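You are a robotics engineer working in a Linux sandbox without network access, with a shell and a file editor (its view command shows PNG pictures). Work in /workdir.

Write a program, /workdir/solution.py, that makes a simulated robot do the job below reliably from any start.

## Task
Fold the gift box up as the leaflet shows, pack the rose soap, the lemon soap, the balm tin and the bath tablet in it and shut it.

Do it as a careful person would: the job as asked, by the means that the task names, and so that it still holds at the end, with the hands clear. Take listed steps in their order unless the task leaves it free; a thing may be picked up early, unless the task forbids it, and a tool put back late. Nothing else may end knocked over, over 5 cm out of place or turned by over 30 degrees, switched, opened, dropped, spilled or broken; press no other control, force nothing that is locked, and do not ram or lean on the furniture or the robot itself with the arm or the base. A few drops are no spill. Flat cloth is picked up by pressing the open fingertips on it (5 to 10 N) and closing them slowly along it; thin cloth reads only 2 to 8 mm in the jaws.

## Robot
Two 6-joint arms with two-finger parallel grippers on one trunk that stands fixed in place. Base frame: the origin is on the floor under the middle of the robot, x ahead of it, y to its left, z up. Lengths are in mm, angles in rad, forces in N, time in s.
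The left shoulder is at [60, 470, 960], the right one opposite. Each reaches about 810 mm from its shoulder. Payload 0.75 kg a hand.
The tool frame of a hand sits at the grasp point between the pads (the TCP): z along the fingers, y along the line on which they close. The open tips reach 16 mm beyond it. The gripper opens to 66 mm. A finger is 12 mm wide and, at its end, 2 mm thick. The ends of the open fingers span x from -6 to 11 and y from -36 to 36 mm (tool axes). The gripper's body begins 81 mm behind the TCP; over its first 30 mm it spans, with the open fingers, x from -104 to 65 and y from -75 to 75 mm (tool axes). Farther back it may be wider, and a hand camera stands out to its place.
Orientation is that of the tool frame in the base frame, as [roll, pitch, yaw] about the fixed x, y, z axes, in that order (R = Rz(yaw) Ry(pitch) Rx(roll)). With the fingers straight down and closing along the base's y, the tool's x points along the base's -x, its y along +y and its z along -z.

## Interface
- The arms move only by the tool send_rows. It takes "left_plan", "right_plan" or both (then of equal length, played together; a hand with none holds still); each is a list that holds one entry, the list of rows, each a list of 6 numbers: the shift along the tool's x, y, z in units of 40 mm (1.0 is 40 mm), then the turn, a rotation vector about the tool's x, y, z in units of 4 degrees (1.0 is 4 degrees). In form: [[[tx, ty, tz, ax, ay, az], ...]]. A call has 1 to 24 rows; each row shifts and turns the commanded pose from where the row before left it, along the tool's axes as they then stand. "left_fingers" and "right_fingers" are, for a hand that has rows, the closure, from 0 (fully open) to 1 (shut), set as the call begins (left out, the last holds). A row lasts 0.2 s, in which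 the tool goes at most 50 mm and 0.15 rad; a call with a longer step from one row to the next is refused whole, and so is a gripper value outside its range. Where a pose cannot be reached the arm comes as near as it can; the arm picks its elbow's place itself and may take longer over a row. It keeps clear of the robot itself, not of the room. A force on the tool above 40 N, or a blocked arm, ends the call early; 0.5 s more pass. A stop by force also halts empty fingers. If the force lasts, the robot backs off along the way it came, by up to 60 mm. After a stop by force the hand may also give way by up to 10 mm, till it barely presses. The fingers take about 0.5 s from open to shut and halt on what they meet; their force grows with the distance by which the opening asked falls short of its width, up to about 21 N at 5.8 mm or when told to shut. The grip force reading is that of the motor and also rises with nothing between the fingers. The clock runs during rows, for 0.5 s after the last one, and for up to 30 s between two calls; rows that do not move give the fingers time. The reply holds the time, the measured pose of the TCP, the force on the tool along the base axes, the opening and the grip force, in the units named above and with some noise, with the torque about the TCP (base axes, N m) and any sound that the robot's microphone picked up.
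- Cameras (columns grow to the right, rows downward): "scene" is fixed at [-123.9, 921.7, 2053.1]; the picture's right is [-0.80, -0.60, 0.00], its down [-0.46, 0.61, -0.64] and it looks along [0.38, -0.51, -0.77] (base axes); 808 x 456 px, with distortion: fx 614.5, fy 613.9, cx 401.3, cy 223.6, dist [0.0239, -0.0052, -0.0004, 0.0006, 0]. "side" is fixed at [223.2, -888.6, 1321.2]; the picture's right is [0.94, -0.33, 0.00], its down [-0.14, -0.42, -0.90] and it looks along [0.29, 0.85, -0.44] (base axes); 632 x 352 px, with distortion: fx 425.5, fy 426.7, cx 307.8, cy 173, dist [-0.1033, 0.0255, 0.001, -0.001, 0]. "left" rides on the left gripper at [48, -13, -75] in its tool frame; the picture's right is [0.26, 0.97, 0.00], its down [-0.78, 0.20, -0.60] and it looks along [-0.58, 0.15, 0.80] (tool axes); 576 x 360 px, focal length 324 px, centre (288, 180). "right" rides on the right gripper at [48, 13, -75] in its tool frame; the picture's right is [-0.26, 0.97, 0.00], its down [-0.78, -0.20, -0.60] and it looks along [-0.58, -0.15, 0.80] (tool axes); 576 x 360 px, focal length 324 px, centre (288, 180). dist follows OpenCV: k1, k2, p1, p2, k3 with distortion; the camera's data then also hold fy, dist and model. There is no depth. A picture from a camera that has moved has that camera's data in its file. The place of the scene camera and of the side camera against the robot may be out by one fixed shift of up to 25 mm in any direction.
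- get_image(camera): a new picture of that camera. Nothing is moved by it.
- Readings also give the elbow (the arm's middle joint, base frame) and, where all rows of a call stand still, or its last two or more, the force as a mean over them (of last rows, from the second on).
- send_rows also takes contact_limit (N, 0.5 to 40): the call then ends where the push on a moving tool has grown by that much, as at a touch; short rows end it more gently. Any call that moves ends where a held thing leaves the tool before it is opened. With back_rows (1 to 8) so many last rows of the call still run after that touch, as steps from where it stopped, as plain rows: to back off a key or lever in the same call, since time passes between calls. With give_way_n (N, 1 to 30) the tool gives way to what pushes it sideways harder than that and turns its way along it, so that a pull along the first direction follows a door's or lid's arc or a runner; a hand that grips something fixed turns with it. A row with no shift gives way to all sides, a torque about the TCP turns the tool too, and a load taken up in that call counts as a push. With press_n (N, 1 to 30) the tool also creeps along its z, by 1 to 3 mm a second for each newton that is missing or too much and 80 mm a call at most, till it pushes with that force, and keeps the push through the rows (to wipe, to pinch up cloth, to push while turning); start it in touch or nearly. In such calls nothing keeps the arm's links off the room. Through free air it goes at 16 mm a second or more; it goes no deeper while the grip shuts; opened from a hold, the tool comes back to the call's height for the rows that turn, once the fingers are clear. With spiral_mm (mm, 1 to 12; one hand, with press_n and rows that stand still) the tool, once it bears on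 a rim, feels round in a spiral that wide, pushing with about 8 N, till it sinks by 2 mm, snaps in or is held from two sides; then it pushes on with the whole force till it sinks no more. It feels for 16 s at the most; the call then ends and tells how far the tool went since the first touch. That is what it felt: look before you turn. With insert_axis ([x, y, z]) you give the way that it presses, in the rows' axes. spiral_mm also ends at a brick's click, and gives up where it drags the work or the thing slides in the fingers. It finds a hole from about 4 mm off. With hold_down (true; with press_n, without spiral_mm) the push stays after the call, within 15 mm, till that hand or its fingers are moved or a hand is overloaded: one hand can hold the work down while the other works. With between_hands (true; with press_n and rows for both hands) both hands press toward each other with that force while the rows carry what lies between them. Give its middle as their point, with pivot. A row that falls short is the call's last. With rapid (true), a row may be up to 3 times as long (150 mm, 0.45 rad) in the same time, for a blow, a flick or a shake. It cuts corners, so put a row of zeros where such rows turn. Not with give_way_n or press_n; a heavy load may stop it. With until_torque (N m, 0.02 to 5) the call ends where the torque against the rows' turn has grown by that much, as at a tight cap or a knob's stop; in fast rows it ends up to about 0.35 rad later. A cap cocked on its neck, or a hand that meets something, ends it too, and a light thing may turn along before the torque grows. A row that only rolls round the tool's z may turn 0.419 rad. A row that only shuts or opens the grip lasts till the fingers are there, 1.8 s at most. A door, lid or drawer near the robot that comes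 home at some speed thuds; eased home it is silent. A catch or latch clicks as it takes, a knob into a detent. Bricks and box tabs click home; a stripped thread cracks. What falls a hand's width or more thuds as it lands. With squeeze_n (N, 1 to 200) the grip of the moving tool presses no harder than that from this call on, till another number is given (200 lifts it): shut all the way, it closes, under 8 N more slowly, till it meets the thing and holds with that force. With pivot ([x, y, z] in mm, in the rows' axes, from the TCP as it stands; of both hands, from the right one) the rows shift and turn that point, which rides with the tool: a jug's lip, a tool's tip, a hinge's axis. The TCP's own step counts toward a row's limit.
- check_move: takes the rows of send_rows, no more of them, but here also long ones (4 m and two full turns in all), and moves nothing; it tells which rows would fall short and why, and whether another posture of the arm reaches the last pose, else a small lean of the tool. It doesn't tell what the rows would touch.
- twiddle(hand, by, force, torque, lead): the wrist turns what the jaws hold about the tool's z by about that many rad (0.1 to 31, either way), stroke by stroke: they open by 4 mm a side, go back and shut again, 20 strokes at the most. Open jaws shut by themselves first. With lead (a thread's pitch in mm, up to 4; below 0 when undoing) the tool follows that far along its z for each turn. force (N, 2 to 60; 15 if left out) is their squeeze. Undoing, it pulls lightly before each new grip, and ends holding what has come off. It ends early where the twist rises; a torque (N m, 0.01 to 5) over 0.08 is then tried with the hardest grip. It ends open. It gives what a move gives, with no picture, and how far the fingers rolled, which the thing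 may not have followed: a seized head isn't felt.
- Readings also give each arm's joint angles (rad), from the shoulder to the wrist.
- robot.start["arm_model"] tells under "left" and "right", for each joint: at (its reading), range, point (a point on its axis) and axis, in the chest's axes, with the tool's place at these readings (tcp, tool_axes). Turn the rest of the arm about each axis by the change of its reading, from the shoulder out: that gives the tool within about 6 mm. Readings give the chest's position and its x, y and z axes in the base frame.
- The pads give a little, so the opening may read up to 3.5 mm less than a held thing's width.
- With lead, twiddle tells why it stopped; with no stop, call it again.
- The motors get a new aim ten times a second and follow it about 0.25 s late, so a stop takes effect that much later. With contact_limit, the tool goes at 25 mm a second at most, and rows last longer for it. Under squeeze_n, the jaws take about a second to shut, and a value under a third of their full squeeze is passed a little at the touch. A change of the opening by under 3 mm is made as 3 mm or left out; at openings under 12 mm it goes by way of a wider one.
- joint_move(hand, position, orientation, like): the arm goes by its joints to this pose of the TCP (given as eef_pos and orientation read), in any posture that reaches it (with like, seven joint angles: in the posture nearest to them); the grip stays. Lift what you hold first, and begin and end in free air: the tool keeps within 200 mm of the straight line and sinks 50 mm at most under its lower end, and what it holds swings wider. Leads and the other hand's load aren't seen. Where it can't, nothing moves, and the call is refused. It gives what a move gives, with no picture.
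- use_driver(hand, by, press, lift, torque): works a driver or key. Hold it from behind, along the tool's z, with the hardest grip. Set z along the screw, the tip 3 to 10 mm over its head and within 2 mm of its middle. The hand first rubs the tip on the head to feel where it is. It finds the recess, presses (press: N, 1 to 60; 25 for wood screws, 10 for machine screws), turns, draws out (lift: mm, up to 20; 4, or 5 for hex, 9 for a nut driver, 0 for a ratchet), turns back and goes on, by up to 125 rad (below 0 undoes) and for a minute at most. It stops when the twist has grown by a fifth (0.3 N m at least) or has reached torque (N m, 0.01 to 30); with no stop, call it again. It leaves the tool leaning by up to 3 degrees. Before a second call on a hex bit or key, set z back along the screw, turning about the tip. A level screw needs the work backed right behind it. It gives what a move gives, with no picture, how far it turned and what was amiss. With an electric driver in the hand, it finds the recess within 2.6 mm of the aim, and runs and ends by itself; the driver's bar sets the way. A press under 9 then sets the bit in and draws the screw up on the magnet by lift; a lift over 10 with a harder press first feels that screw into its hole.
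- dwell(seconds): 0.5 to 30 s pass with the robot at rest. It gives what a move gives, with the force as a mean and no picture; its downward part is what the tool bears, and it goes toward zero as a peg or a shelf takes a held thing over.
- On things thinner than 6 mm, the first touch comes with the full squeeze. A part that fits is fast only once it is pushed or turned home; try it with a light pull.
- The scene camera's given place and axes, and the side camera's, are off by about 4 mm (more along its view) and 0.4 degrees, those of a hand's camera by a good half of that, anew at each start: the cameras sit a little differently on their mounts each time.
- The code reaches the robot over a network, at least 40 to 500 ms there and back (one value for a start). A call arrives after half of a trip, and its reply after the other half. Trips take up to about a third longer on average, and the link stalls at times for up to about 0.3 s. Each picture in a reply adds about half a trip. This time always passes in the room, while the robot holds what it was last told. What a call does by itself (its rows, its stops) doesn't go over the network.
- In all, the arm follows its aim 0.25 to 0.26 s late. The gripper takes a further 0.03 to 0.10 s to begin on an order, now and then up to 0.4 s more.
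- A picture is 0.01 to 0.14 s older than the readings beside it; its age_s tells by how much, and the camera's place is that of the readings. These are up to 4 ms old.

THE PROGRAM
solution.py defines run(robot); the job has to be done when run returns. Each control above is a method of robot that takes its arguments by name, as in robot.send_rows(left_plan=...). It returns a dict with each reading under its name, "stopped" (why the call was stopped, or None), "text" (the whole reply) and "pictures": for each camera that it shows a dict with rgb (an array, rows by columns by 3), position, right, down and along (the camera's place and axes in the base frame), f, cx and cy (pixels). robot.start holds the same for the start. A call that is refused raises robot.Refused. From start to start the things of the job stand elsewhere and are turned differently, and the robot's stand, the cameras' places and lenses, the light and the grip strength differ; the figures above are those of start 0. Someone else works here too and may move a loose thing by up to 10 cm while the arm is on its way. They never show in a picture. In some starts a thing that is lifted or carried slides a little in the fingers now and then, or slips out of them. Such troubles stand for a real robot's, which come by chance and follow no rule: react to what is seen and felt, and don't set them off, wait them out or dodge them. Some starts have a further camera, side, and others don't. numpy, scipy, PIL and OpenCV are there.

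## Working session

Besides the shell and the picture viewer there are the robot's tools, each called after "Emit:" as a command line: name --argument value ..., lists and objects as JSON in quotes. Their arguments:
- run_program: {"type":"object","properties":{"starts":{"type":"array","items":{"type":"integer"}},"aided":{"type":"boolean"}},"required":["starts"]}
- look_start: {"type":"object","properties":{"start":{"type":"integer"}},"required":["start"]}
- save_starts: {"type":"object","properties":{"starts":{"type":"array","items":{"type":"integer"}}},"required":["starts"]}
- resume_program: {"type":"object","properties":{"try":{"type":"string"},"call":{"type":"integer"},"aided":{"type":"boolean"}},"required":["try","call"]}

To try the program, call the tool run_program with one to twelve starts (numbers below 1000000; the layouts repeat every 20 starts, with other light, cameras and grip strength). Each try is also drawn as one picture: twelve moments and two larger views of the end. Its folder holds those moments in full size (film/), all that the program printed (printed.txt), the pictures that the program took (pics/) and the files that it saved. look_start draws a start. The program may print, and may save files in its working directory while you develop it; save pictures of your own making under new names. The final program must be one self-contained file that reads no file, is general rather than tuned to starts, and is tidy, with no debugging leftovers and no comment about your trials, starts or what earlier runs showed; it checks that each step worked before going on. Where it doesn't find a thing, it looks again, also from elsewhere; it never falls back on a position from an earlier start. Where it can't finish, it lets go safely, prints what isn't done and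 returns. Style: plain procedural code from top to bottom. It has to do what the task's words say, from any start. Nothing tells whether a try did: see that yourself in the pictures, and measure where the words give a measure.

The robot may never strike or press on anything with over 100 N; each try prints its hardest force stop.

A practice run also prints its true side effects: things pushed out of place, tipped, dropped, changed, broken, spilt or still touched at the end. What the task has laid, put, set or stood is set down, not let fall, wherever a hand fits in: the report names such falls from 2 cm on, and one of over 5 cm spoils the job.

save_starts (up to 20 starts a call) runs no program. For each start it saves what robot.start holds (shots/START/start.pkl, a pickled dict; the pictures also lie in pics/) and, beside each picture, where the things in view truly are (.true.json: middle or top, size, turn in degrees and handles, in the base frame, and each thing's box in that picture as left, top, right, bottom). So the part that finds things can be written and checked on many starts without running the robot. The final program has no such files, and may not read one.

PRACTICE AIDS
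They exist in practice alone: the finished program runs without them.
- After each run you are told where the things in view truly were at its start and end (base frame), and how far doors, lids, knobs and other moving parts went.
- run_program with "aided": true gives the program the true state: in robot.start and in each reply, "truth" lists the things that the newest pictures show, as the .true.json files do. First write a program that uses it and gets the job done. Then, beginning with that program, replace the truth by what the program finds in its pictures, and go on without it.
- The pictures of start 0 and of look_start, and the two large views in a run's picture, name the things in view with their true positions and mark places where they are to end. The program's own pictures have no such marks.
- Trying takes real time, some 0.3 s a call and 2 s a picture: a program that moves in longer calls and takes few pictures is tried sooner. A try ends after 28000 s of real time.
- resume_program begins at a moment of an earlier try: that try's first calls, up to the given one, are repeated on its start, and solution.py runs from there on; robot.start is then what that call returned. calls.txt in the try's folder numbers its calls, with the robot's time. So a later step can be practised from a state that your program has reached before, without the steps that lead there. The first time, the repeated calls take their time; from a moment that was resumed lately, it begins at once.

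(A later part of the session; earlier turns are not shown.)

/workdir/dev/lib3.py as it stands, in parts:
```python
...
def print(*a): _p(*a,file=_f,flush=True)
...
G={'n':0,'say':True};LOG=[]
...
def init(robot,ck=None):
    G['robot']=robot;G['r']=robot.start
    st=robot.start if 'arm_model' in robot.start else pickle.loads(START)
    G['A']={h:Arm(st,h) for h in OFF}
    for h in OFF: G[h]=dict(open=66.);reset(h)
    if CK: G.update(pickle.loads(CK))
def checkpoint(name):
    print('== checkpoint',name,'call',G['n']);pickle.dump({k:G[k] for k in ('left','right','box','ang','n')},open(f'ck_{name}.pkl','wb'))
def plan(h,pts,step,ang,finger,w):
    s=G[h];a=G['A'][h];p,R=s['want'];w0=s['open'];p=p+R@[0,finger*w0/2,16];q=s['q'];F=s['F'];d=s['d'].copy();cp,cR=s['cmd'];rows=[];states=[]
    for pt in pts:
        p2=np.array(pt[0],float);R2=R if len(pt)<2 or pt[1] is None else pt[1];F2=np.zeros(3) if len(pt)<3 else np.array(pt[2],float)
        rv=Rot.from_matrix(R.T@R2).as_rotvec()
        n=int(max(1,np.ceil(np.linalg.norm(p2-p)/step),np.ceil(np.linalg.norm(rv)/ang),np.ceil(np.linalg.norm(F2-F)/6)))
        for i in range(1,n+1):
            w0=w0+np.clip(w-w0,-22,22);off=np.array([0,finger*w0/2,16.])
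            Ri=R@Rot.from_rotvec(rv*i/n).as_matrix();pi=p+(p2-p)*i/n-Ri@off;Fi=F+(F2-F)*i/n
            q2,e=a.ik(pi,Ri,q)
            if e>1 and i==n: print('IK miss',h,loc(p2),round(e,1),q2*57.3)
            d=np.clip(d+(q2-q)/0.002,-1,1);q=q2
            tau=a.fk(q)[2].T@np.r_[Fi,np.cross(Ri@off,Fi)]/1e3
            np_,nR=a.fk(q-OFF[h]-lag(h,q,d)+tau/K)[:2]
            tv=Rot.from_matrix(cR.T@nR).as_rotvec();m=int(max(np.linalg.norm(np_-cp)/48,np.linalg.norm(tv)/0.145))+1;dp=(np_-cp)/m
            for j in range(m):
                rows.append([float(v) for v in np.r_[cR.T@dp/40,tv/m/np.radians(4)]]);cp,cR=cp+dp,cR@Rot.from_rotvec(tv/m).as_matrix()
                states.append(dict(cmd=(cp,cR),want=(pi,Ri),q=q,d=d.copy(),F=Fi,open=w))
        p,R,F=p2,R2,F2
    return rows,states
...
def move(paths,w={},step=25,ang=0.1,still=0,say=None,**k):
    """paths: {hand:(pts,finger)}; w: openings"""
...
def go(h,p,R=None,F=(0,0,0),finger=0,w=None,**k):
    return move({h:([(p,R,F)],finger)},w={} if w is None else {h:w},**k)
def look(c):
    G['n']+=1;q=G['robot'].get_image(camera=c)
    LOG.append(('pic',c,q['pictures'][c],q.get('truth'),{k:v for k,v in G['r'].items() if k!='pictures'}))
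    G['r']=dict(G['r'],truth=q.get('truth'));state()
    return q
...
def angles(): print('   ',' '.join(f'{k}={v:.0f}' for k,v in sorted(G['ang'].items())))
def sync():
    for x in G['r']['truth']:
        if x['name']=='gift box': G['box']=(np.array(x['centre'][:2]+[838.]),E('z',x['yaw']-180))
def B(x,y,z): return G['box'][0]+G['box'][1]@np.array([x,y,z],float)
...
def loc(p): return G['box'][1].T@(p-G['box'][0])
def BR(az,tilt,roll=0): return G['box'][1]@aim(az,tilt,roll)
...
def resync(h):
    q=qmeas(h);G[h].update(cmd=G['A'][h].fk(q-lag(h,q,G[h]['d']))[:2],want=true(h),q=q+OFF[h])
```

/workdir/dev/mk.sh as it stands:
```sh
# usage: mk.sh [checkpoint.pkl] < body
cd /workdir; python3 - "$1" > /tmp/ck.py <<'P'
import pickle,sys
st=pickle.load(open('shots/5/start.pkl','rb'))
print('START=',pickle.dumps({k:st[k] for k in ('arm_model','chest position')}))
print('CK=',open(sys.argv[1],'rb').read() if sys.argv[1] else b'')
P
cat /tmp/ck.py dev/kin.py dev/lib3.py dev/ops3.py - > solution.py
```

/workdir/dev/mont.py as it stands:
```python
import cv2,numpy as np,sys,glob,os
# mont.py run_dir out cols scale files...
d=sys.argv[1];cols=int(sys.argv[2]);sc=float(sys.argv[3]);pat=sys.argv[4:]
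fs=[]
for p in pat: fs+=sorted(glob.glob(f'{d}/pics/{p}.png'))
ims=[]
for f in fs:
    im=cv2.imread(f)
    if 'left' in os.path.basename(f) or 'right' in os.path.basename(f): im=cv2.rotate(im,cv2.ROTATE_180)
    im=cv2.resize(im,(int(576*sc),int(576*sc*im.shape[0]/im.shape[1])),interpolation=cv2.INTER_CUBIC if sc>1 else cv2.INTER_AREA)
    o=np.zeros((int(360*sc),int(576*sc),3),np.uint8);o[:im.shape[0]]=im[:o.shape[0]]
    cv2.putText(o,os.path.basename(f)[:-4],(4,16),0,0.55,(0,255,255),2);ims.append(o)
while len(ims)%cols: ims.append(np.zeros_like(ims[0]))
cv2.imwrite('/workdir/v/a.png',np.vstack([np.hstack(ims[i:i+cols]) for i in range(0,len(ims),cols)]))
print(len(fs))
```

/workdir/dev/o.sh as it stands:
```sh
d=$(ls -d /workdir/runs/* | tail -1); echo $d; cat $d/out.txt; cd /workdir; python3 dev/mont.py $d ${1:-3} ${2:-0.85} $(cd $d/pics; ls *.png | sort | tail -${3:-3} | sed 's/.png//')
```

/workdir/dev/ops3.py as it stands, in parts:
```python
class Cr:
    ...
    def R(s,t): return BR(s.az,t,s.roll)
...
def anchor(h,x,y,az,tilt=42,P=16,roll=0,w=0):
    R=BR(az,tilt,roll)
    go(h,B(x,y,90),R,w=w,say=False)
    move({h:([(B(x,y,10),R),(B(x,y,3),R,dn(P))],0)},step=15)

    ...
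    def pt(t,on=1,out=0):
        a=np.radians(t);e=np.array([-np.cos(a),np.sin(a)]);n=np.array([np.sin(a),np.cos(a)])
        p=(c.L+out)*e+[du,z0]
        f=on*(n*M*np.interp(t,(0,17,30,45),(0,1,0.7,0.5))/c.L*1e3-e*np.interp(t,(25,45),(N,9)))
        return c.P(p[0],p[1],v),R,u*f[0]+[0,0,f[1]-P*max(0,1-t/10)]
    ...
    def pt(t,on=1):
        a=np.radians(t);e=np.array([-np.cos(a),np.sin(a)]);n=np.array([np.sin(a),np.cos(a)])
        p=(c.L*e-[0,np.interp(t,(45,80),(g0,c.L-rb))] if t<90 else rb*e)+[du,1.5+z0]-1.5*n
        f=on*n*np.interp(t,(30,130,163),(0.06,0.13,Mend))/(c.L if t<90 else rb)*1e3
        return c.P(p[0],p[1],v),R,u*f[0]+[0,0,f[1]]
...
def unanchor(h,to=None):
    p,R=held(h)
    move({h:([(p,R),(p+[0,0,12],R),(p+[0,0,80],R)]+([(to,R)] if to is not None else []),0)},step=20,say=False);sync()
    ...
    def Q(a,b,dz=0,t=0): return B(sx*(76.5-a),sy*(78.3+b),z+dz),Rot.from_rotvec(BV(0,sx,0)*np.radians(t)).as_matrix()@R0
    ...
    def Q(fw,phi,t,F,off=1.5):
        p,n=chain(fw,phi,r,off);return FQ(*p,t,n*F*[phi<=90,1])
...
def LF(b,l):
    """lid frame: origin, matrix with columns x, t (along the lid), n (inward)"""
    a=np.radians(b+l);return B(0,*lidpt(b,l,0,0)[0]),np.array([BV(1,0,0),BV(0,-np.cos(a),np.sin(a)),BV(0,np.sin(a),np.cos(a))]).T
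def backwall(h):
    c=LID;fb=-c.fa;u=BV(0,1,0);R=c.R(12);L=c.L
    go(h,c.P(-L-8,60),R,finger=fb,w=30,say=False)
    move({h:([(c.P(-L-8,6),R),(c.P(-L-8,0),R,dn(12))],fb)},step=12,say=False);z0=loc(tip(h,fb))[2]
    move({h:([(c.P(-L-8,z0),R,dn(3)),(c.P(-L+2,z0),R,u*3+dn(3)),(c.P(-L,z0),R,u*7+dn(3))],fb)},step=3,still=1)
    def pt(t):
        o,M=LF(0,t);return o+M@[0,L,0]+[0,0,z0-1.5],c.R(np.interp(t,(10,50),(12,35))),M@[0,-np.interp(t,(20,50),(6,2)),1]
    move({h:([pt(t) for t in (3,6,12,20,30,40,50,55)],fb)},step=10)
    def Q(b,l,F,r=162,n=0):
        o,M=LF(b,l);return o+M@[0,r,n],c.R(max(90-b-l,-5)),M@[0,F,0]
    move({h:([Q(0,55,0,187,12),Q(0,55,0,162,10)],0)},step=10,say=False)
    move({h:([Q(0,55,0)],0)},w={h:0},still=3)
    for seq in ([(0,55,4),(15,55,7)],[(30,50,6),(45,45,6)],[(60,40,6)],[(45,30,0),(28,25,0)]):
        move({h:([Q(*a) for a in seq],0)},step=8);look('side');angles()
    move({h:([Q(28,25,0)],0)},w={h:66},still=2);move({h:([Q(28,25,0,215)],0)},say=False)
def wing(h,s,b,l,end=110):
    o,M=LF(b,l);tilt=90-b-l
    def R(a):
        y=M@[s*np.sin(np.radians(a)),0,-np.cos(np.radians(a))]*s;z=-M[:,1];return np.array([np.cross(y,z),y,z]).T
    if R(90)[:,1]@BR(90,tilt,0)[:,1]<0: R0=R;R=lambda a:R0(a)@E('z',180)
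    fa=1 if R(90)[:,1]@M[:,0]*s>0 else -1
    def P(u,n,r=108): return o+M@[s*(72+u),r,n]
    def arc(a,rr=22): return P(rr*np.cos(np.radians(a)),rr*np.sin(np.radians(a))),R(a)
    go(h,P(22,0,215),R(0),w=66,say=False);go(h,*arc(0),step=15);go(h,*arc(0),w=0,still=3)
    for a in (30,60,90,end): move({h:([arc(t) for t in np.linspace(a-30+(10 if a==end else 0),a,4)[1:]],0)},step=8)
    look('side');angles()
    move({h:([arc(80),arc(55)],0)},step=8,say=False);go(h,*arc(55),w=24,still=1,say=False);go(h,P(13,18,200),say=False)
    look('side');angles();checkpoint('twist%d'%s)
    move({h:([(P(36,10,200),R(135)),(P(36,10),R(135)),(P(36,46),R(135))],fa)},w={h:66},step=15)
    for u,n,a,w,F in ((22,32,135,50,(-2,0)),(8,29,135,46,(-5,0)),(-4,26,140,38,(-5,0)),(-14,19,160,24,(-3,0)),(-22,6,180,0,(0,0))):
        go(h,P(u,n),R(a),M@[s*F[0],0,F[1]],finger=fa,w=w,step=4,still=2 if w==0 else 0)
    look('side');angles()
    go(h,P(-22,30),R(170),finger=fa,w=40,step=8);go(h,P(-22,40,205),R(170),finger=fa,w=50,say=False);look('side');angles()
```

View /workdir/v/a.png

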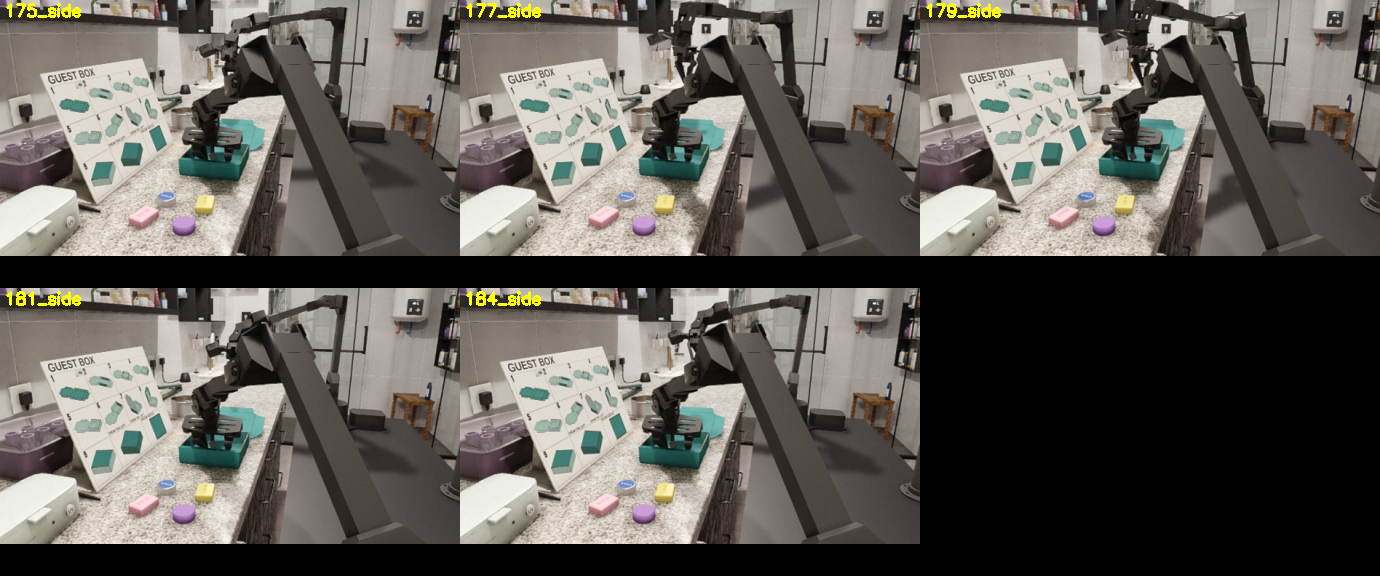

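```bash
cd /workdir; python3 - <<'E'
s=open('dev/ops3.py').read()
s=s.replace("return o+M@[0,L,0]+[0,0,z0-1.5],c.R(np.interp(t,(10,50),(12,35)))","return o+M@[0,L-np.interp(t,(30,55),(0,25)),0]+[0,0,z0-1.5],c.R(np.interp(t,(10,40),(12,35)))")
s=s.replace("    move({h:([Q(0,55,0,187,12),Q(0,55,0,162,10)],0)},step=10,say=False)\n","")
open('dev/ops3.py','w').write(s)
E
sh dev/mk.sh runs/050_start5/ck_front.pkl <<'E'
def run(robot):
    init(robot);look('scene');sync()
    unanchor('right',B(0,-300,120));resync('right')
    anchor('left',0,0,-90,tilt=30,P=22,w=50)
    backwall('right');look('side');angles();checkpoint('back')
E
```

```text
(no output)
```

Emit:
resume_program --try "050_start5" --call 128 --aided true

```text
start 5: the program ran to its end; ended at 287 s after 20 calls; force stops 0; side effects: guest box is still touched; picture: runs/064_start5/film.png
truly, at the start (base frame, mm): gift box middle [410.0, -100.0, 839.0], turned 180.0 degrees; rose soap middle [441.0, 216.0, 847.0], turned -105.0 degrees; gift box inside top [410.0, -102.0, 841.0], turned 180.0 degrees; lemon soap middle [341.0, 139.0, 847.0], turned -80.0 degrees; balm tin middle [426.0, 142.0, 847.0], turned -7.0 degrees; bath tablet middle [355.0, 224.0, 847.0], turned -4.0 degrees; gift box right front ear middle [312.0, 5.0, 839.0], turned to -0.0 degrees (shut 90.0, open 0.0); gift box right side middle [312.0, -100.0, 839.0], turned to 0.0 degrees (shut 90.0, open 0.0); gift box front wall middle [410.0, 3.0, 839.0], turned to -0.0 degrees (shut 90.0, open 0.0); gift box wall top middle [410.0, 28.0, 839.0], turned to 0.0 degrees (shut 90.0, open 0.0); gift box inner wall middle [410.0, 52.0, 839.0], turned to 0.0 degrees (shut 90.0, open 0.0); gift box right back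 ear middle [312.0, -203.0, 839.0], turned to 0.0 degrees (shut 90.0, open 0.0); UV steriliser start button middle [543.0, 300.0, 868.0], slid to -0.0 (shut 0.0, open 2.0); gift box back wall middle [410.0, -204.0, 839.0], turned to -0.0 degrees (shut 90.0, open 0.0); gift box left front ear middle [508.0, 5.0, 839.0], turned to -0.0 degrees (shut 90.0, open 0.0); gift box left side middle [508.0, -100.0, 839.0], turned to 0.0 degrees (shut 90.0, open 0.0)
truly, at the end (base frame, mm): gift box middle [381.0, -83.0, 839.0], turned -177.0 degrees; rose soap middle [441.0, 216.0, 847.0], turned -105.0 degrees; gift box inside top [381.0, -84.0, 841.0], turned -177.0 degrees; lemon soap middle [341.0, 139.0, 847.0], turned -80.0 degrees; balm tin middle [426.0, 142.0, 847.0], turned -7.0 degrees; bath tablet middle [355.0, 224.0, 847.0], turned -4.0 degrees; gift box inner wall middle [378.0, -8.0, 862.0], turned to 99.1 degrees (shut 90.0, open 0.0); gift box front wall middle [377.0, -1.0, 861.0], turned to 89.4 degrees (shut 90.0, open 0.0); gift box wall top middle [377.0, -4.0, 883.0], turned to 79.8 degrees (shut 90.0, open 0.0); gift box right side middle [304.0, -86.0, 861.0], turned to 88.5 degrees (shut 90.0, open 0.0); gift box left side middle [458.0, -79.0, 861.0], turned to 88.5 degrees (shut 90.0, open 0.0); gift box left front ear middle [427.0, -2.0, 862.0], turned to 89.5 degrees (shut 90.0, open 0.0); gift box right back ear middle [332.0, -164.0, 861.0], turned to 87.7 degrees (shut 90.0, open 0.0); gift box left back ear middle [438.0, -158.0, 861.0], turned to 91.4 degrees (shut 90.0, open 0.0); gift box back wall middle [386.0, -186.0, 839.0], turned to 0.0 degrees (shut 90.0, open 0.0); gift box lid flap middle [395.0, -368.0, 891.0], turned to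 15.4 degrees (shut 90.0, open 0.0)
truly, parts that move: gift box right front ear turns from 90 (shut) to 0 (open) degrees: -0 at the start, -0 to -0 on the way, -0 at the end; gift box right side turns from 90 (shut) to 0 (open) degrees: 0 at the start, 0 to 88.5 on the way, 88.5 at the end; gift box front wall turns from 90 (shut) to 0 (open) degrees: -0 at the start, -0 to 89.4 on the way, 89.4 at the end; gift box wall top turns from 90 (shut) to 0 (open) degrees: 0 at the start, 0 to 79.8 on the way, 79.8 at the end; gift box inner wall turns from 90 (shut) to 0 (open) degrees: 0 at the start, 0 to 99.7 on the way, 99.1 at the end; gift box right back ear turns from 90 (shut) to 0 (open) degrees: 0 at the start, 0 to 87.7 on the way, 87.7 at the end; UV steriliser start button slides from 0 (shut) to 2 (open) mm: -0 at the start, -0 to -0 on the way, -0 at the end; gift box back wall turns from 90 (shut) to 0 (open) degrees: -0 at the start, -0.1 to -0 on the way, 0 at the end
```

```bash
cd /workdir; sh dev/o.sh 3 0.8 5
```

```text
/workdir/runs/064_start5
l [0 0 3] e[-3  5 -3] F[ 2 -1 25] o50  | 379,-85 y1 
r [   0 -312    0] e[-1  0  1] F[-6 -7  2] o31  | 379,-85 y1 wt=80 
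r [   0 -218  133] e[  6 -23  14] F[-12 -22  22] o31  | 381,-83 y3 lf=3 l=51 
r [   0 -218  134] e[ 2 -3  1] F[1 0 1] o0  | 381,-83 y3 lf=15 l=16 
r [   0 -179  165] e[ 7 -5  7] F[-2 -2 -1] o0  | 381,-83 y3 
    fw=90 iw=100 l=16 lbe=92 lf=15 lfe=99 ls=90 rbe=88 rfe=90 rs=90 wt=80
r [   0 -112  194] e[4 0 9] F[-2 -3 -1] o0  | 381,-83 y3 
    fw=90 iw=100 l=16 lbe=92 lf=15 lfe=99 ls=90 rbe=88 rfe=90 rs=90 wt=80
r [  0 -75 198] e[1 3 9] F[-3 -4 -2] o0  | 381,-83 y3 
    fw=90 iw=100 l=16 lbe=92 lf=15 lfe=99 ls=90 rbe=88 rfe=90 rs=90 wt=80
r [   0 -217  151] e[ 2 -1  1] F[1 1 2] o0  | 381,-83 y3 
    fw=90 iw=100 l=16 lbe=92 lf=15 lfe=99 ls=90 rbe=88 rfe=90 rs=90 wt=80
r [   0 -217  151] e[ 1  0 -1] F[-1  0  1] o66  | 381,-83 y3 
    fw=90 iw=100 l=16 lbe=92 lf=15 lfe=99 ls=90 rbe=88 rfe=90 rs=90 wt=80
== checkpoint back call 148
5
```

View /workdir/v/a.png

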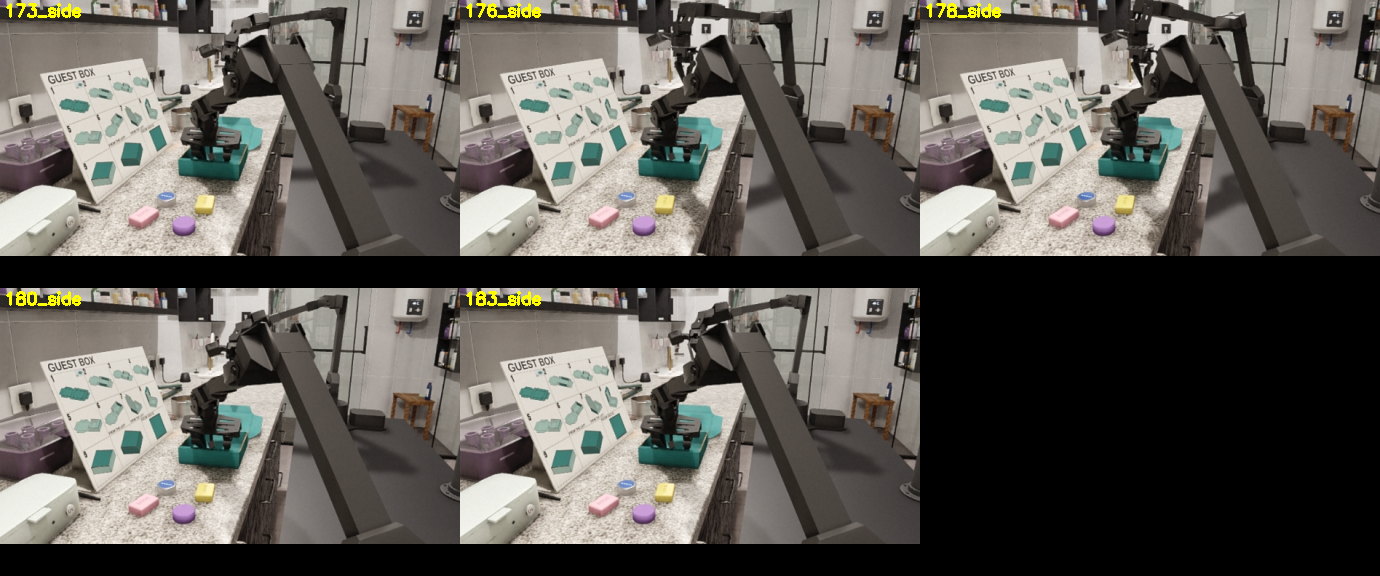

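```bash
cd /workdir; python3 - <<'E'
s=open('dev/ops3.py').read()
a=s.index("    def pt(t):\n        o,M=LF(0,t)");b=s.index("    move({h:([Q(0,55,0)],0)},w={h:0}")
s=s[:a]+'''    def pt(t,N=6,out=0):
        o,M=LF(0,t);return o+M@[0,L+out,0]+[0,0,z0-1.5],R,M@[0,-N,1]
    move({h:([pt(t) for t in (3,6,12,20,30,40,50,55)],fb)},step=10)
    move({h:([pt(50,0),pt(35,0,10),pt(20,0,25)],fb)},step=15,say=False)
    def Q(b,l,F,r=162,n=0):
        o,M=LF(b,l);return o+M@[0,r,n],c.R(np.clip(90-b-l,-5,40)),M@[0,F,0]
    move({h:([Q(0,4,0,205),Q(0,4,0,160)]+[Q(0,t,0,160) for t in (20,35,55)],fb)},w={h:60},step=15)
'''+s[b:]
open('dev/ops3.py','w').write(s)
E
sh dev/mk.sh runs/050_start5/ck_front.pkl <<'E'
def run(robot):
    init(robot);look('scene');sync()
    unanchor('right',B(0,-300,120));resync('right')
    anchor('left',0,0,-90,tilt=30,P=22,w=50)
    backwall('right');look('side');angles();checkpoint('back')
E
```

```text
(no output)
```

Emit:
resume_program --try "050_start5" --call 128 --aided true

```text
start 5: the program ran to its end; ended at 294 s after 22 calls; force stops 0; side effects: guest box is still touched; picture: runs/065_start5/film.png
truly, at the start (base frame, mm): gift box middle [410.0, -100.0, 839.0], turned 180.0 degrees; rose soap middle [441.0, 216.0, 847.0], turned -105.0 degrees; gift box inside top [410.0, -102.0, 841.0], turned 180.0 degrees; lemon soap middle [341.0, 139.0, 847.0], turned -80.0 degrees; balm tin middle [426.0, 142.0, 847.0], turned -7.0 degrees; bath tablet middle [355.0, 224.0, 847.0], turned -4.0 degrees; gift box right front ear middle [312.0, 5.0, 839.0], turned to -0.0 degrees (shut 90.0, open 0.0); gift box right side middle [312.0, -100.0, 839.0], turned to 0.0 degrees (shut 90.0, open 0.0); gift box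 front wall middle [410.0, 3.0, 839.0], turned to -0.0 degrees (shut 90.0, open 0.0); gift box wall top middle [410.0, 28.0, 839.0], turned to 0.0 degrees (shut 90.0, open 0.0); gift box inner wall middle [410.0, 52.0, 839.0], turned to 0.0 degrees (shut 90.0, open 0.0); gift box right back ear middle [312.0, -203.0, 839.0], turned to 0.0 degrees (shut 90.0, open 0.0); UV steriliser start button middle [543.0, 300.0, 868.0], slid to -0.0 (shut 0.0, open 2.0); gift box back wall middle [410.0, -204.0, 839.0], turned to -0.0 degrees (shut 90.0, open 0.0); gift box left front ear middle [508.0, 5.0, 839.0], turned to -0.0 degrees (shut 90.0, open 0.0); gift box left side middle [508.0, -100.0, 839.0], turned to 0.0 degrees (shut 90.0, open 0.0)
truly, at the end (base frame, mm): gift box middle [379.0, -85.0, 839.0], turned -179.0 degrees; rose soap middle [441.0, 216.0, 847.0], turned -105.0 degrees; gift box inside top [379.0, -86.0, 841.0], turned -179.0 degrees; lemon soap middle [341.0, 139.0, 847.0], turned -80.0 degrees; balm tin middle [426.0, 142.0, 847.0], turned -7.0 degrees; bath tablet middle [355.0, 224.0, 847.0], turned -4.0 degrees; gift box inner wall middle [377.0, -10.0, 862.0], turned to 99.0 degrees (shut 90.0, open 0.0); gift box lid flap middle [385.0, -323.0, 982.0], turned to 1.3 degrees (shut 90.0, open 0.0); gift box front wall middle [377.0, -3.0, 861.0], turned to 89.4 degrees (shut 90.0, open 0.0); gift box wall top middle [377.0, -6.0, 883.0], turned to 79.9 degrees (shut 90.0, open 0.0); gift box right side middle [302.0, -87.0, 861.0], turned to 88.5 degrees (shut 90.0, open 0.0); gift box left side middle [456.0, -83.0, 861.0], turned to 88.5 degrees (shut 90.0, open 0.0); gift box left front ear middle [427.0, -5.0, 862.0], turned to 89.5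 degrees (shut 90.0, open 0.0); gift box right back ear middle [328.0, -165.0, 861.0], turned to 87.9 degrees (shut 90.0, open 0.0); gift box left back ear middle [434.0, -161.0, 861.0], turned to 91.4 degrees (shut 90.0, open 0.0); gift box back wall middle [382.0, -185.0, 850.0], turned to 29.3 degrees (shut 90.0, open 0.0)
truly, parts that move: gift box right front ear turns from 90 (shut) to 0 (open) degrees: -0 at the start, -0 to -0 on the way, -0 at the end; gift box right side turns from 90 (shut) to 0 (open) degrees: 0 at the start, 0 to 88.5 on the way, 88.5 at the end; gift box front wall turns from 90 (shut) to 0 (open) degrees: -0 at the start, -0 to 89.4 on the way, 89.4 at the end; gift box wall top turns from 90 (shut) to 0 (open) degrees: 0 at the start, 0 to 79.9 on the way, 79.9 at the end; gift box inner wall turns from 90 (shut) to 0 (open) degrees: 0 at the start, 0 to 99.7 on the way, 99 at the end; gift box right back ear turns from 90 (shut) to 0 (open) degrees: 0 at the start, 0 to 88.2 on the way, 87.9 at the end; UV steriliser start button slides from 0 (shut) to 2 (open) mm: -0 at the start, -0 to -0 on the way, -0 at the end; gift box back wall turns from 90 (shut) to 0 (open) degrees: -0 at the start, -0 to 75.2 on the way, 29.3 at the end
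```

```bash
cd /workdir; sh dev/o.sh 3 0.8 3
```

```text
/workdir/runs/065_start5
l [0 0 3] e[-2  5 -3] F[ 1 -1 25] o50  | 379,-85 y1 
r [   0 -312    0] e[-1  0  1] F[-5 -8  6] o31  | 379,-85 y1 wt=80 
r [   0 -232  153] e[-1 -2  0] F[-7 -9  7] o31  | 379,-85 y2 lf=3 l=54 
r [   0 -216  133] e[ 1 -2 -1] F[ 0 -1 -2] o60  | 379,-85 y2 l=44 bw=9 
r [   0 -218  134] e[ 2 -1  0] F[-1  1  0] o2  | 379,-85 y2 lf=3 l=41 bw=12 
r [   0 -179  165] e[ 2 -2  2] F[-5  0 -6] o2  | 379,-85 y2 l=35 bw=32 
    bw=32 fw=90 iw=100 l=35 lbe=92 lf=3 lfe=99 ls=90 rbe=88 rfe=90 rs=90 wt=80
r [   0 -112  194] e[1 2 1] F[-5 -3 -9] o2  | 379,-85 y2 l=27 bw=61 
    bw=61 fw=90 iw=100 l=27 lbe=92 lf=3 lfe=99 ls=90 rbe=88 rfe=90 rs=90 wt=80
r [  0 -75 198] e[1 3 0] F[ -5  -5 -10] o2  | 379,-85 y2 lf=-2 l=22 bw=75 
    bw=75 fw=90 iw=100 l=22 lbe=92 lf=-2 lfe=99 ls=90 rbe=88 rfe=90 rs=90 wt=80
r [   0 -217  151] e[ 1  3 -2] F[ 2  4 -4] o2  | 379,-85 y1 lf=2 l=13 bw=38 
    bw=38 fw=90 iw=100 l=13 lbe=92 lf=2 lfe=99 ls=90 rbe=88 rfe=90 rs=90 wt=80
r [   0 -217  151] e[ 2 -1 -2] F[1 0 1] o66  | 379,-85 y1 l=16 bw=29 
    bw=29 fw=90 iw=100 l=16 lbe=92 lf=2 lfe=99 ls=90 rbe=88 rfe=90 rs=90 wt=80
== checkpoint back call 150
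3
```

View /workdir/v/a.png

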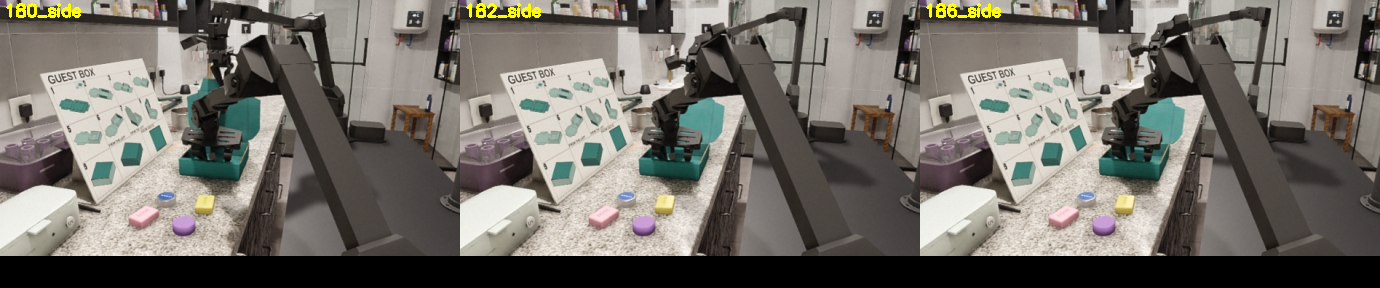

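```bash
cd /workdir; sh dev/mk.sh runs/065_start5/ck_back.pkl <<'E'
def run(robot):
    init(robot);look('scene');sync()
    wing('right',-1,30,18);checkpoint('wing1')
E
```

```text
(no output)
```

Emit:
resume_program --try "065_start5" --call 150 --aided true

```text
start 5: the program ran to its end; ended at 337 s after 24 calls; force stops 0; side effects: guest box is still touched; picture: runs/066_start5/film.png
truly, at the start (base frame, mm): gift box middle [410.0, -100.0, 839.0], turned 180.0 degrees; rose soap middle [441.0, 216.0, 847.0], turned -105.0 degrees; gift box inside top [410.0, -102.0, 841.0], turned 180.0 degrees; lemon soap middle [341.0, 139.0, 847.0], turned -80.0 degrees; balm tin middle [426.0, 142.0, 847.0], turned -7.0 degrees; bath tablet middle [355.0, 224.0, 847.0], turned -4.0 degrees; gift box right front ear middle [312.0, 5.0, 839.0], turned to -0.0 degrees (shut 90.0, open 0.0); gift box right side middle [312.0, -100.0, 839.0], turned to 0.0 degrees (shut 90.0, open 0.0); gift box front wall middle [410.0, 3.0, 839.0], turned to -0.0 degrees (shut 90.0, open 0.0); gift box wall top middle [410.0, 28.0, 839.0], turned to 0.0 degrees (shut 90.0, open 0.0); gift box inner wall middle [410.0, 52.0, 839.0], turned to 0.0 degrees (shut 90.0, open 0.0); gift box right back ear middle [312.0, -203.0, 839.0], turned to 0.0 degrees (shut 90.0, open 0.0); UV steriliser start button middle [543.0, 300.0, 868.0], slid to -0.0 (shut 0.0, open 2.0); gift box back wall middle [410.0, -204.0, 839.0], turned to -0.0 degrees (shut 90.0, open 0.0); gift box left front ear middle [508.0, 5.0, 839.0], turned to -0.0 degrees (shut 90.0, open 0.0); gift box left side middle [508.0, -100.0, 839.0], turned to 0.0 degrees (shut 90.0, open 0.0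)
truly, at the end (base frame, mm): gift box middle [385.0, -81.0, 839.0], turned -176.0 degrees; rose soap middle [441.0, 216.0, 847.0], turned -105.0 degrees; gift box inside top [385.0, -82.0, 841.0], turned -176.0 degrees; lemon soap middle [341.0, 139.0, 847.0], turned -80.0 degrees; balm tin middle [426.0, 142.0, 847.0], turned -7.0 degrees; bath tablet middle [355.0, 224.0, 847.0], turned -4.0 degrees; gift box inner wall middle [380.0, -6.0, 862.0], turned to 99.0 degrees (shut 90.0, open 0.0); gift box front wall middle [379.0, 1.0, 861.0], turned to 89.4 degrees (shut 90.0, open 0.0); gift box wall top middle [379.0, -2.0, 883.0], turned to 79.9 degrees (shut 90.0, open 0.0); gift box right side middle [308.0, -86.0, 861.0], turned to 88.5 degrees (shut 90.0, open 0.0); gift box left side middle [462.0, -76.0, 861.0], turned to 88.5 degrees (shut 90.0, open 0.0); gift box lid flap middle [400.0, -310.0, 990.0], turned to 0.1 degrees (shut 90.0, open 0.0); gift box right front ear middle [330.0, -6.0, 862.0], turned to 89.5 degrees (shut 90.0, open 0.0); gift box right back ear middle [337.0, -163.0, 861.0], turned to 87.8 degrees (shut 90.0, open 0.0); gift box left back ear middle [442.0, -155.0, 861.0], turned to 91.4 degrees (shut 90.0, open 0.0); gift box back wall middle [391.0, -181.0, 850.0], turned to 29.6 degrees (shut 90.0, open 0.0)
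truly, parts that move: gift box right front ear turns from 90 (shut) to 0 (open) degrees: -0 at the start, -0 to 89.5 on the way, 89.5 at the end; gift box right side turns from 90 (shut) to 0 (open) degrees: 0 at the start, 0 to 88.5 on the way, 88.5 at the end; gift box front wall turns from 90 (shut) to 0 (open) degrees: -0 at the start, -0 to 89.4 on the way, 89.4 at the end; gift box wall top turns from 90 (shut) to 0 (open) degrees: 0 at the start, 0 to 79.9 on the way, 79.9 at the end; gift box inner wall turns from 90 (shut) to 0 (open) degrees: 0 at the start, 0 to 99.7 on the way, 99 at the end; gift box right back ear turns from 90 (shut) to 0 (open) degrees: 0 at the start, 0 to 88.2 on the way, 87.8 at the end; UV steriliser start button slides from 0 (shut) to 2 (open) mm: -0 at the start, -0 to -0 on the way, -0 at the end; gift box back wall turns from 90 (shut) to 0 (open) degrees: -0 at the start, -0 to 75.2 on the way, 29.6 at the end
```

```bash
cd /workdir; sh dev/o.sh 2 1 4
```

```text
/workdir/runs/066_start5
r [ -94 -191  103] e[ 3 -1  0] F[ 0 -1  3] o66  | 379,-85 y1 
r [ -94 -191  103] e[ 2 -1 -2] F[ 1 -2  2] o2  | 379,-85 y1 l=22 
IK miss right [ -92.7 -185.6  108.4] 34.8 [ 13.  -14.3 136.2  49.6  59.2 175. ]
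IK miss right [ -91.1 -183.   110.7] 72.5 [ 13.6 -14.2 135.6  49.5  59.2 175. ]
r [ -91 -183  111] e[-1 -4 -4] F[-5 -6  2] o2  | 379,-85 y1 rlw=9 
IK miss right [ -88.9 -180.7  112.8] 109.8 [ 14.  -13.9 134.8  49.3  59.2 175. ]
IK miss right [ -86.1 -178.7  114.6] 146.6 [ 14.3 -13.5 134.1  49.2  59.3 175. ]
IK miss right [ -83.  -177.   116.1] 182.9 [ 14.5 -13.  133.3  49.1  59.4 175. ]
r [ -83 -177  116] e[-5 -5 -5] F[-12  -9   4] o2  | 380,-84 y2 
IK miss right [ -79.5 -175.8  117.2] 218.7 [ 14.6 -12.4 132.5  49.   59.5 175. ]
IK miss right [ -75.8 -175.1  117.9] 253.9 [ 14.5 -11.8 131.7  48.9  59.6 175. ]
IK miss right [ -72.  -174.8  118.1] 288.6 [ 14.4 -11.1 131.   48.9  59.7 175. ]
r [ -72 -175  118] e[-7 -4 -5] F[-13  -8   5] o2  | 384,-81 y4 l=26 
IK miss right [ -69.4 -174.9  118. ] 311.4 [ 14.2 -10.6 130.5  48.9  59.8 175. ]
IK miss right [ -66.9 -175.3  117.7] 334.1 [ 14.  -10.2 130.1  48.9  59.9 175. ]
IK miss right [ -64.5 -175.8  117.2] 356.5 [ 13.8  -9.7 129.7  48.9  60.  175. ]
r [ -64 -176  117] e[-10  -3  -6] F[-14  -8   4] o2  | 386,-80 y5 l=29 
    bw=29 fw=90 iw=100 l=29 lbe=92 lf=2 lfe=99 ls=90 rbe=88 rfe=90 rlw=9 rs=90 wt=80
IK miss right [ -75.8 -175.1  117.9] 253.9 [ 14.5 -11.8 131.7  48.9  59.6 175. ]
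IK miss right [ -84.6 -177.8  115.4] 164.8 [ 14.4 -13.3 133.7  49.2  59.3 175. ]
IK miss right [ -84.6 -177.8  115.4] 164.8 [ 14.4 -13.3 133.7  49.2  59.3 175. ]
IK miss right [ -85.  -239.4  183.8] 170.3 [  0.  -20.3 125.8  42.9  79.2 175. ]
    bw=29 fw=90 iw=100 l=17 lbe=92 lf=2 lfe=99 ls=90 rbe=88 rfe=90 rlw=-0 rs=90 wt=80
== checkpoint twist-1 call 164
IK miss right [-108.  -245.3  178.4] 425.0 [ -5.5 -18.6 128.5  42.5  79.5 175. ]
IK miss right [-108.  -183.7  110.1] 417.3 [  9.  -11.5 136.7  50.1  59.7 175. ]
IK miss right [-108.  -157.   134.1] 447.8 [ 15.1 -13.4 133.2  49.   59.3 175. ]
r [-108 -157  134] e[ 22 -43 -39] F[ 1  0 -3] o66  | 385,-81 y4 
IK miss right [ -94.  -167.4  124.8] 439.7 [ 13.3 -11.5 132.6  49.2  59.6 175. ]
r [ -94 -167  125] e[ 20 -33 -28] F[-2  0  0] o50  | 385,-81 y4 l=19 
IK miss right [ -80.  -169.6  122.8] 437.3 [ 12.5  -9.2 130.4  49.2  60.1 175. ]
r [ -80 -170  123] e[ 23 -34 -24] F[-3  0 -1] o46  | 385,-81 y4 
IK miss right [ -68.  -171.9  120.8] 453.2 [ 12.   -7.7 129.   49.1  60.3 175. ]
r [ -68 -172  121] e[ 20 -30 -21] F[-3  0  0] o38  | 385,-81 y4 
IK miss right [ -58.  -177.1  116.1] 520.0 [ 11.3  -7.2 129.   49.2  60.4 175. ]
r [ -58 -177  116] e[ 10 -21 -14] F[-2  0  0] o24  | 385,-81 y4 
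IK miss right [ -50.  -186.7  107.4] 588.2 [ 10.9  -6.4 128.4  49.2  60.6 175. ]
r [ -50 -187  107] e[ 4 -4  1] F[-3 -2  2] o4  | 385,-81 y4 lf=0 
    bw=29 fw=90 iw=100 l=19 lbe=92 lf=0 lfe=99 ls=90 rbe=88 rfe=90 rlw=-0 rs=90 wt=80
IK miss right [ -50.  -168.9  123.4] 556.6 [ 11.4  -6.  127.4  49.   60.7 175. ]
r [ -50 -169  123] e[  2 -31 -28] F[-1  0 -2] o40  | 385,-81 y4 
IK miss right [ -50.  -226.4  202.2] 568.3 [ -1.  -12.8 118.6  42.8  79.6 175. ]
    bw=29 fw=90 iw=100 l=19 lbe=92 lf=0 lfe=99 ls=90 rbe=88 rfe=90 rlw=-0 rs=90 wt=80
== checkpoint wing1 call 174
4
```

View /workdir/v/a.png

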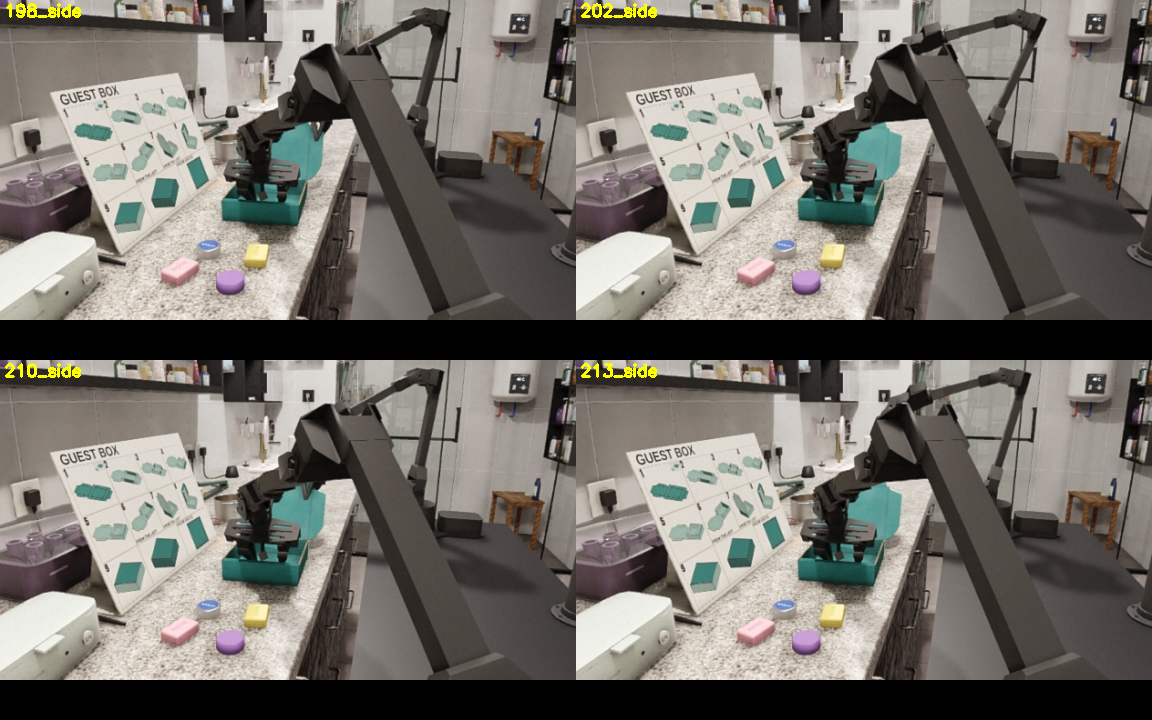

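```bash
cd /workdir; python3 - <<'E'
s=open('dev/ops3.py').read()
a=s.index("def wing(h,s,b,l")
s=s[:a]+'''def wing(h,s,b,l,end=110):
    o,M=LF(b,l);tilt=90-b-l
    def R(a): return BR(90,tilt,90-s*a)
    def R2(a): return BR(90,tilt,90-s*(a-180))
    fa=1 if R2(180)[:,1]@M[:,2]>0 else -1
    def P(u,n,r=108): return o+M@[s*(72+u),r,n]
    def arc(a,rr=22): return P(rr*np.cos(np.radians(a)),rr*np.sin(np.radians(a))),R(a)
    go(h,P(22,0,215),R(0),w=66,say=False);go(h,*arc(0),step=15);go(h,*arc(0),w=0,still=3)
    for a in (30,60,90,end): move({h:([arc(t) for t in np.linspace(a-30+(10 if a==end else 0),a,4)[1:]],0)},step=8)
    look('side')
    move({h:([arc(80),arc(55)],0)},step=8,say=False);go(h,*arc(55),w=24,still=1,say=False);go(h,P(13,18,200),say=False)
    look('side');angles();checkpoint('twist%d'%s)
    move({h:([(P(36,10,200),R2(135)),(P(36,10),R2(135)),(P(36,46),R2(135))],fa)},w={h:66},step=15)
    for u,n,a,w,F in ((22,32,135,50,(-2,0)),(8,29,135,46,(-5,0)),(-4,26,140,38,(-5,0)),(-14,19,160,24,(-3,0)),(-22,6,180,0,(0,0))):
        go(h,P(u,n),R2(a),M@[s*F[0],0,F[1]],finger=fa,w=w,step=4,still=2 if w==0 else 0)
    look('side')
    go(h,P(-22,30),R2(170),finger=fa,w=40,step=8);go(h,P(-22,40,205),R2(170),finger=fa,w=50,say=False);look('side');angles()
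'''
open('dev/ops3.py','w').write(s)
s=open('dev/lib3.py').read()
s=s.replace("if e>1 and i==n: print('IK miss',h,loc(p2),round(e,1),q2*57.3)","if e>1 and i==n: G['miss']=G.get('miss',0)+1;G['miss']<4 and print('IK miss',h,loc(p2),round(e,1),q2*57.3)")
open('dev/lib3.py','w').write(s)
E
sh dev/mk.sh runs/065_start5/ck_back.pkl <<'E'
def run(robot):
    init(robot);look('scene');sync()
    wing('right',-1,30,18);checkpoint('wing1')
E
```

```text
(no output)
```

Emit:
resume_program --try "065_start5" --call 150 --aided true

```text
start 5: the program ran to its end; ended at 333 s after 24 calls; force stops 0; side effects: none; picture: runs/067_start5/film.png
truly, at the start (base frame, mm): gift box middle [410.0, -100.0, 839.0], turned 180.0 degrees; rose soap middle [441.0, 216.0, 847.0], turned -105.0 degrees; gift box inside top [410.0, -102.0, 841.0], turned 180.0 degrees; lemon soap middle [341.0, 139.0, 847.0], turned -80.0 degrees; balm tin middle [426.0, 142.0, 847.0], turned -7.0 degrees; bath tablet middle [355.0, 224.0, 847.0], turned -4.0 degrees; gift box right front ear middle [312.0, 5.0, 839.0], turned to -0.0 degrees (shut 90.0, open 0.0); gift box right side middle [312.0, -100.0, 839.0], turned to 0.0 degrees (shut 90.0, open 0.0); gift box front wall middle [410.0, 3.0, 839.0], turned to -0.0 degrees (shut 90.0, open 0.0); gift box wall top middle [410.0, 28.0, 839.0], turned to 0.0 degrees (shut 90.0, open 0.0); gift box inner wall middle [410.0, 52.0, 839.0], turned to 0.0 degrees (shut 90.0, open 0.0); gift box right back ear middle [312.0, -203.0, 839.0], turned to 0.0 degrees (shut 90.0, open 0.0); UV steriliser start button middle [543.0, 300.0, 868.0], slid to -0.0 (shut 0.0, open 2.0); gift box back wall middle [410.0, -204.0,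 839.0], turned to -0.0 degrees (shut 90.0, open 0.0); gift box left front ear middle [508.0, 5.0, 839.0], turned to -0.0 degrees (shut 90.0, open 0.0); gift box left side middle [508.0, -100.0, 839.0], turned to 0.0 degrees (shut 90.0, open 0.0)
truly, at the end (base frame, mm): gift box middle [383.0, -76.0, 839.0], turned -170.0 degrees; rose soap middle [441.0, 216.0, 847.0], turned -105.0 degrees; gift box inside top [383.0, -78.0, 841.0], turned -170.0 degrees; lemon soap middle [341.0, 139.0, 847.0], turned -80.0 degrees; balm tin middle [426.0, 142.0, 847.0], turned -7.0 degrees; bath tablet middle [355.0, 224.0, 847.0], turned -4.0 degrees; gift box inner wall middle [370.0, -2.0, 862.0], turned to 98.9 degrees (shut 90.0, open 0.0); gift box right side middle [307.0, -89.0, 861.0], turned to 88.5 degrees (shut 90.0, open 0.0); gift box wall top middle [370.0, 2.0, 883.0], turned to 80.0 degrees (shut 90.0, open 0.0); gift box front wall middle [369.0, 5.0, 861.0], turned to 89.4 degrees (shut 90.0, open 0.0); gift box left side middle [459.0, -63.0, 861.0], turned to 88.5 degrees (shut 90.0, open 0.0); gift box right back ear middle [344.0, -163.0, 862.0], turned to 87.7 degrees (shut 90.0, open 0.0); gift box left back ear middle [448.0, -144.0, 862.0], turned to 91.3 degrees (shut 90.0, open 0.0); gift box lid flap middle [422.0, -310.0, 982.0], turned to 1.6 degrees (shut 90.0, open 0.0); gift box back wall middle [400.0, -176.0, 849.0], turned to 26.0 degrees (shut 90.0, open 0.0); gift box right lid wing middle [338.0, -249.0, 927.0], turned to 87.1 degrees (shut 90.0, open 0.0)
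truly, parts that move: gift box right front ear turns from 90 (shut) to 0 (open) degrees: -0 at the start, -0 to -0 on the way, -0 at the end; gift box right side turns from 90 (shut) to 0 (open) degrees: 0 at the start, 0 to 88.5 on the way, 88.5 at the end; gift box front wall turns from 90 (shut) to 0 (open) degrees: -0 at the start, -0 to 89.4 on the way, 89.4 at the end; gift box wall top turns from 90 (shut) to 0 (open) degrees: 0 at the start, 0 to 80 on the way, 80 at the end; gift box inner wall turns from 90 (shut) to 0 (open) degrees: 0 at the start, 0 to 99 on the way, 98.9 at the end; gift box right back ear turns from 90 (shut) to 0 (open) degrees: 0 at the start, 0 to 87.9 on the way, 87.7 at the end; UV steriliser start button slides from 0 (shut) to 2 (open) mm: -0 at the start, -0 to -0 on the way, -0 at the end; gift box back wall turns from 90 (shut) to 0 (open) degrees: -0 at the start, -0 to 29.3 on the way, 26 at the end
```

```bash
cd /workdir; sh dev/o.sh 2 1 4
```

```text
/workdir/runs/067_start5
r [ -94 -191  103] e[ 2 -2  0] F[ 2 -1  2] o66  | 379,-85 y1 
r [ -94 -191  103] e[ 1 -1 -2] F[ 1 -1  3] o2  | 379,-85 y1 
r [ -91 -183  111] e[ 1 -1 -2] F[-3 -2 -1] o2  | 379,-85 y1 rlw=28 l=22 
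r [ -83 -177  116] e[ 1 -1 -2] F[-2  0  2] o2  | 379,-85 y1 rlw=58 
r [ -72 -175  118] e[ 0 -1 -2] F[-2  0 -1] o2  | 379,-85 y1 rlw=88 lf=-13 
r [ -64 -176  117] e[ 0 -7 -4] F[-5 -7  2] o2  | 379,-85 y1 rlw=107 l=13 lf=-19 
    bw=29 fw=90 iw=100 l=16 lbe=92 lf=-6 lfe=90 ls=90 rbe=88 rfe=90 rlw=56 rs=90 wt=80
== checkpoint twist-1 call 163
r [-108 -157  134] e[ 2 -1 -3] F[ 0 -1 -1] o66  | 379,-85 y2 l=21 
r [ -94 -167  125] e[ 0  0 -1] F[-6  0  0] o51  | 379,-85 y2 rlw=58 lf=-1 l=25 
!! stopped in row 4 (right hand): the held thing left the tool; the commanded pose is now the measured one []
r [ -80 -170  123] e[3 4 2] F[-1  1  1] o43  | 381,-85 y4 rlw=70 lf=3 l=33 
r [ -68 -172  121] e[4 0 0] F[-4  2  1] o41  | 382,-86 y8 t1 rlw=77 lf=2 l=38 
r [ -58 -177  116] e[6 2 3] F[-2  1  2] o34  | 381,-87 y7 t1 rlw=103 l=35 
r [ -50 -187  107] e[ 1  1 -1] F[-2 -1  0] o6  | 380,-78 y4 t1 rlw=168 l=20 
r [ -50 -169  123] e[-2 -1 -5] F[ 0  0 -2] o40  | 383,-76 y10 rlw=88 
    bw=26 fw=90 iw=100 l=20 lbe=92 lf=2 lfe=90 ls=90 rbe=88 rfe=90 rlw=88 rs=90 wt=80
== checkpoint wing1 call 174
4
```

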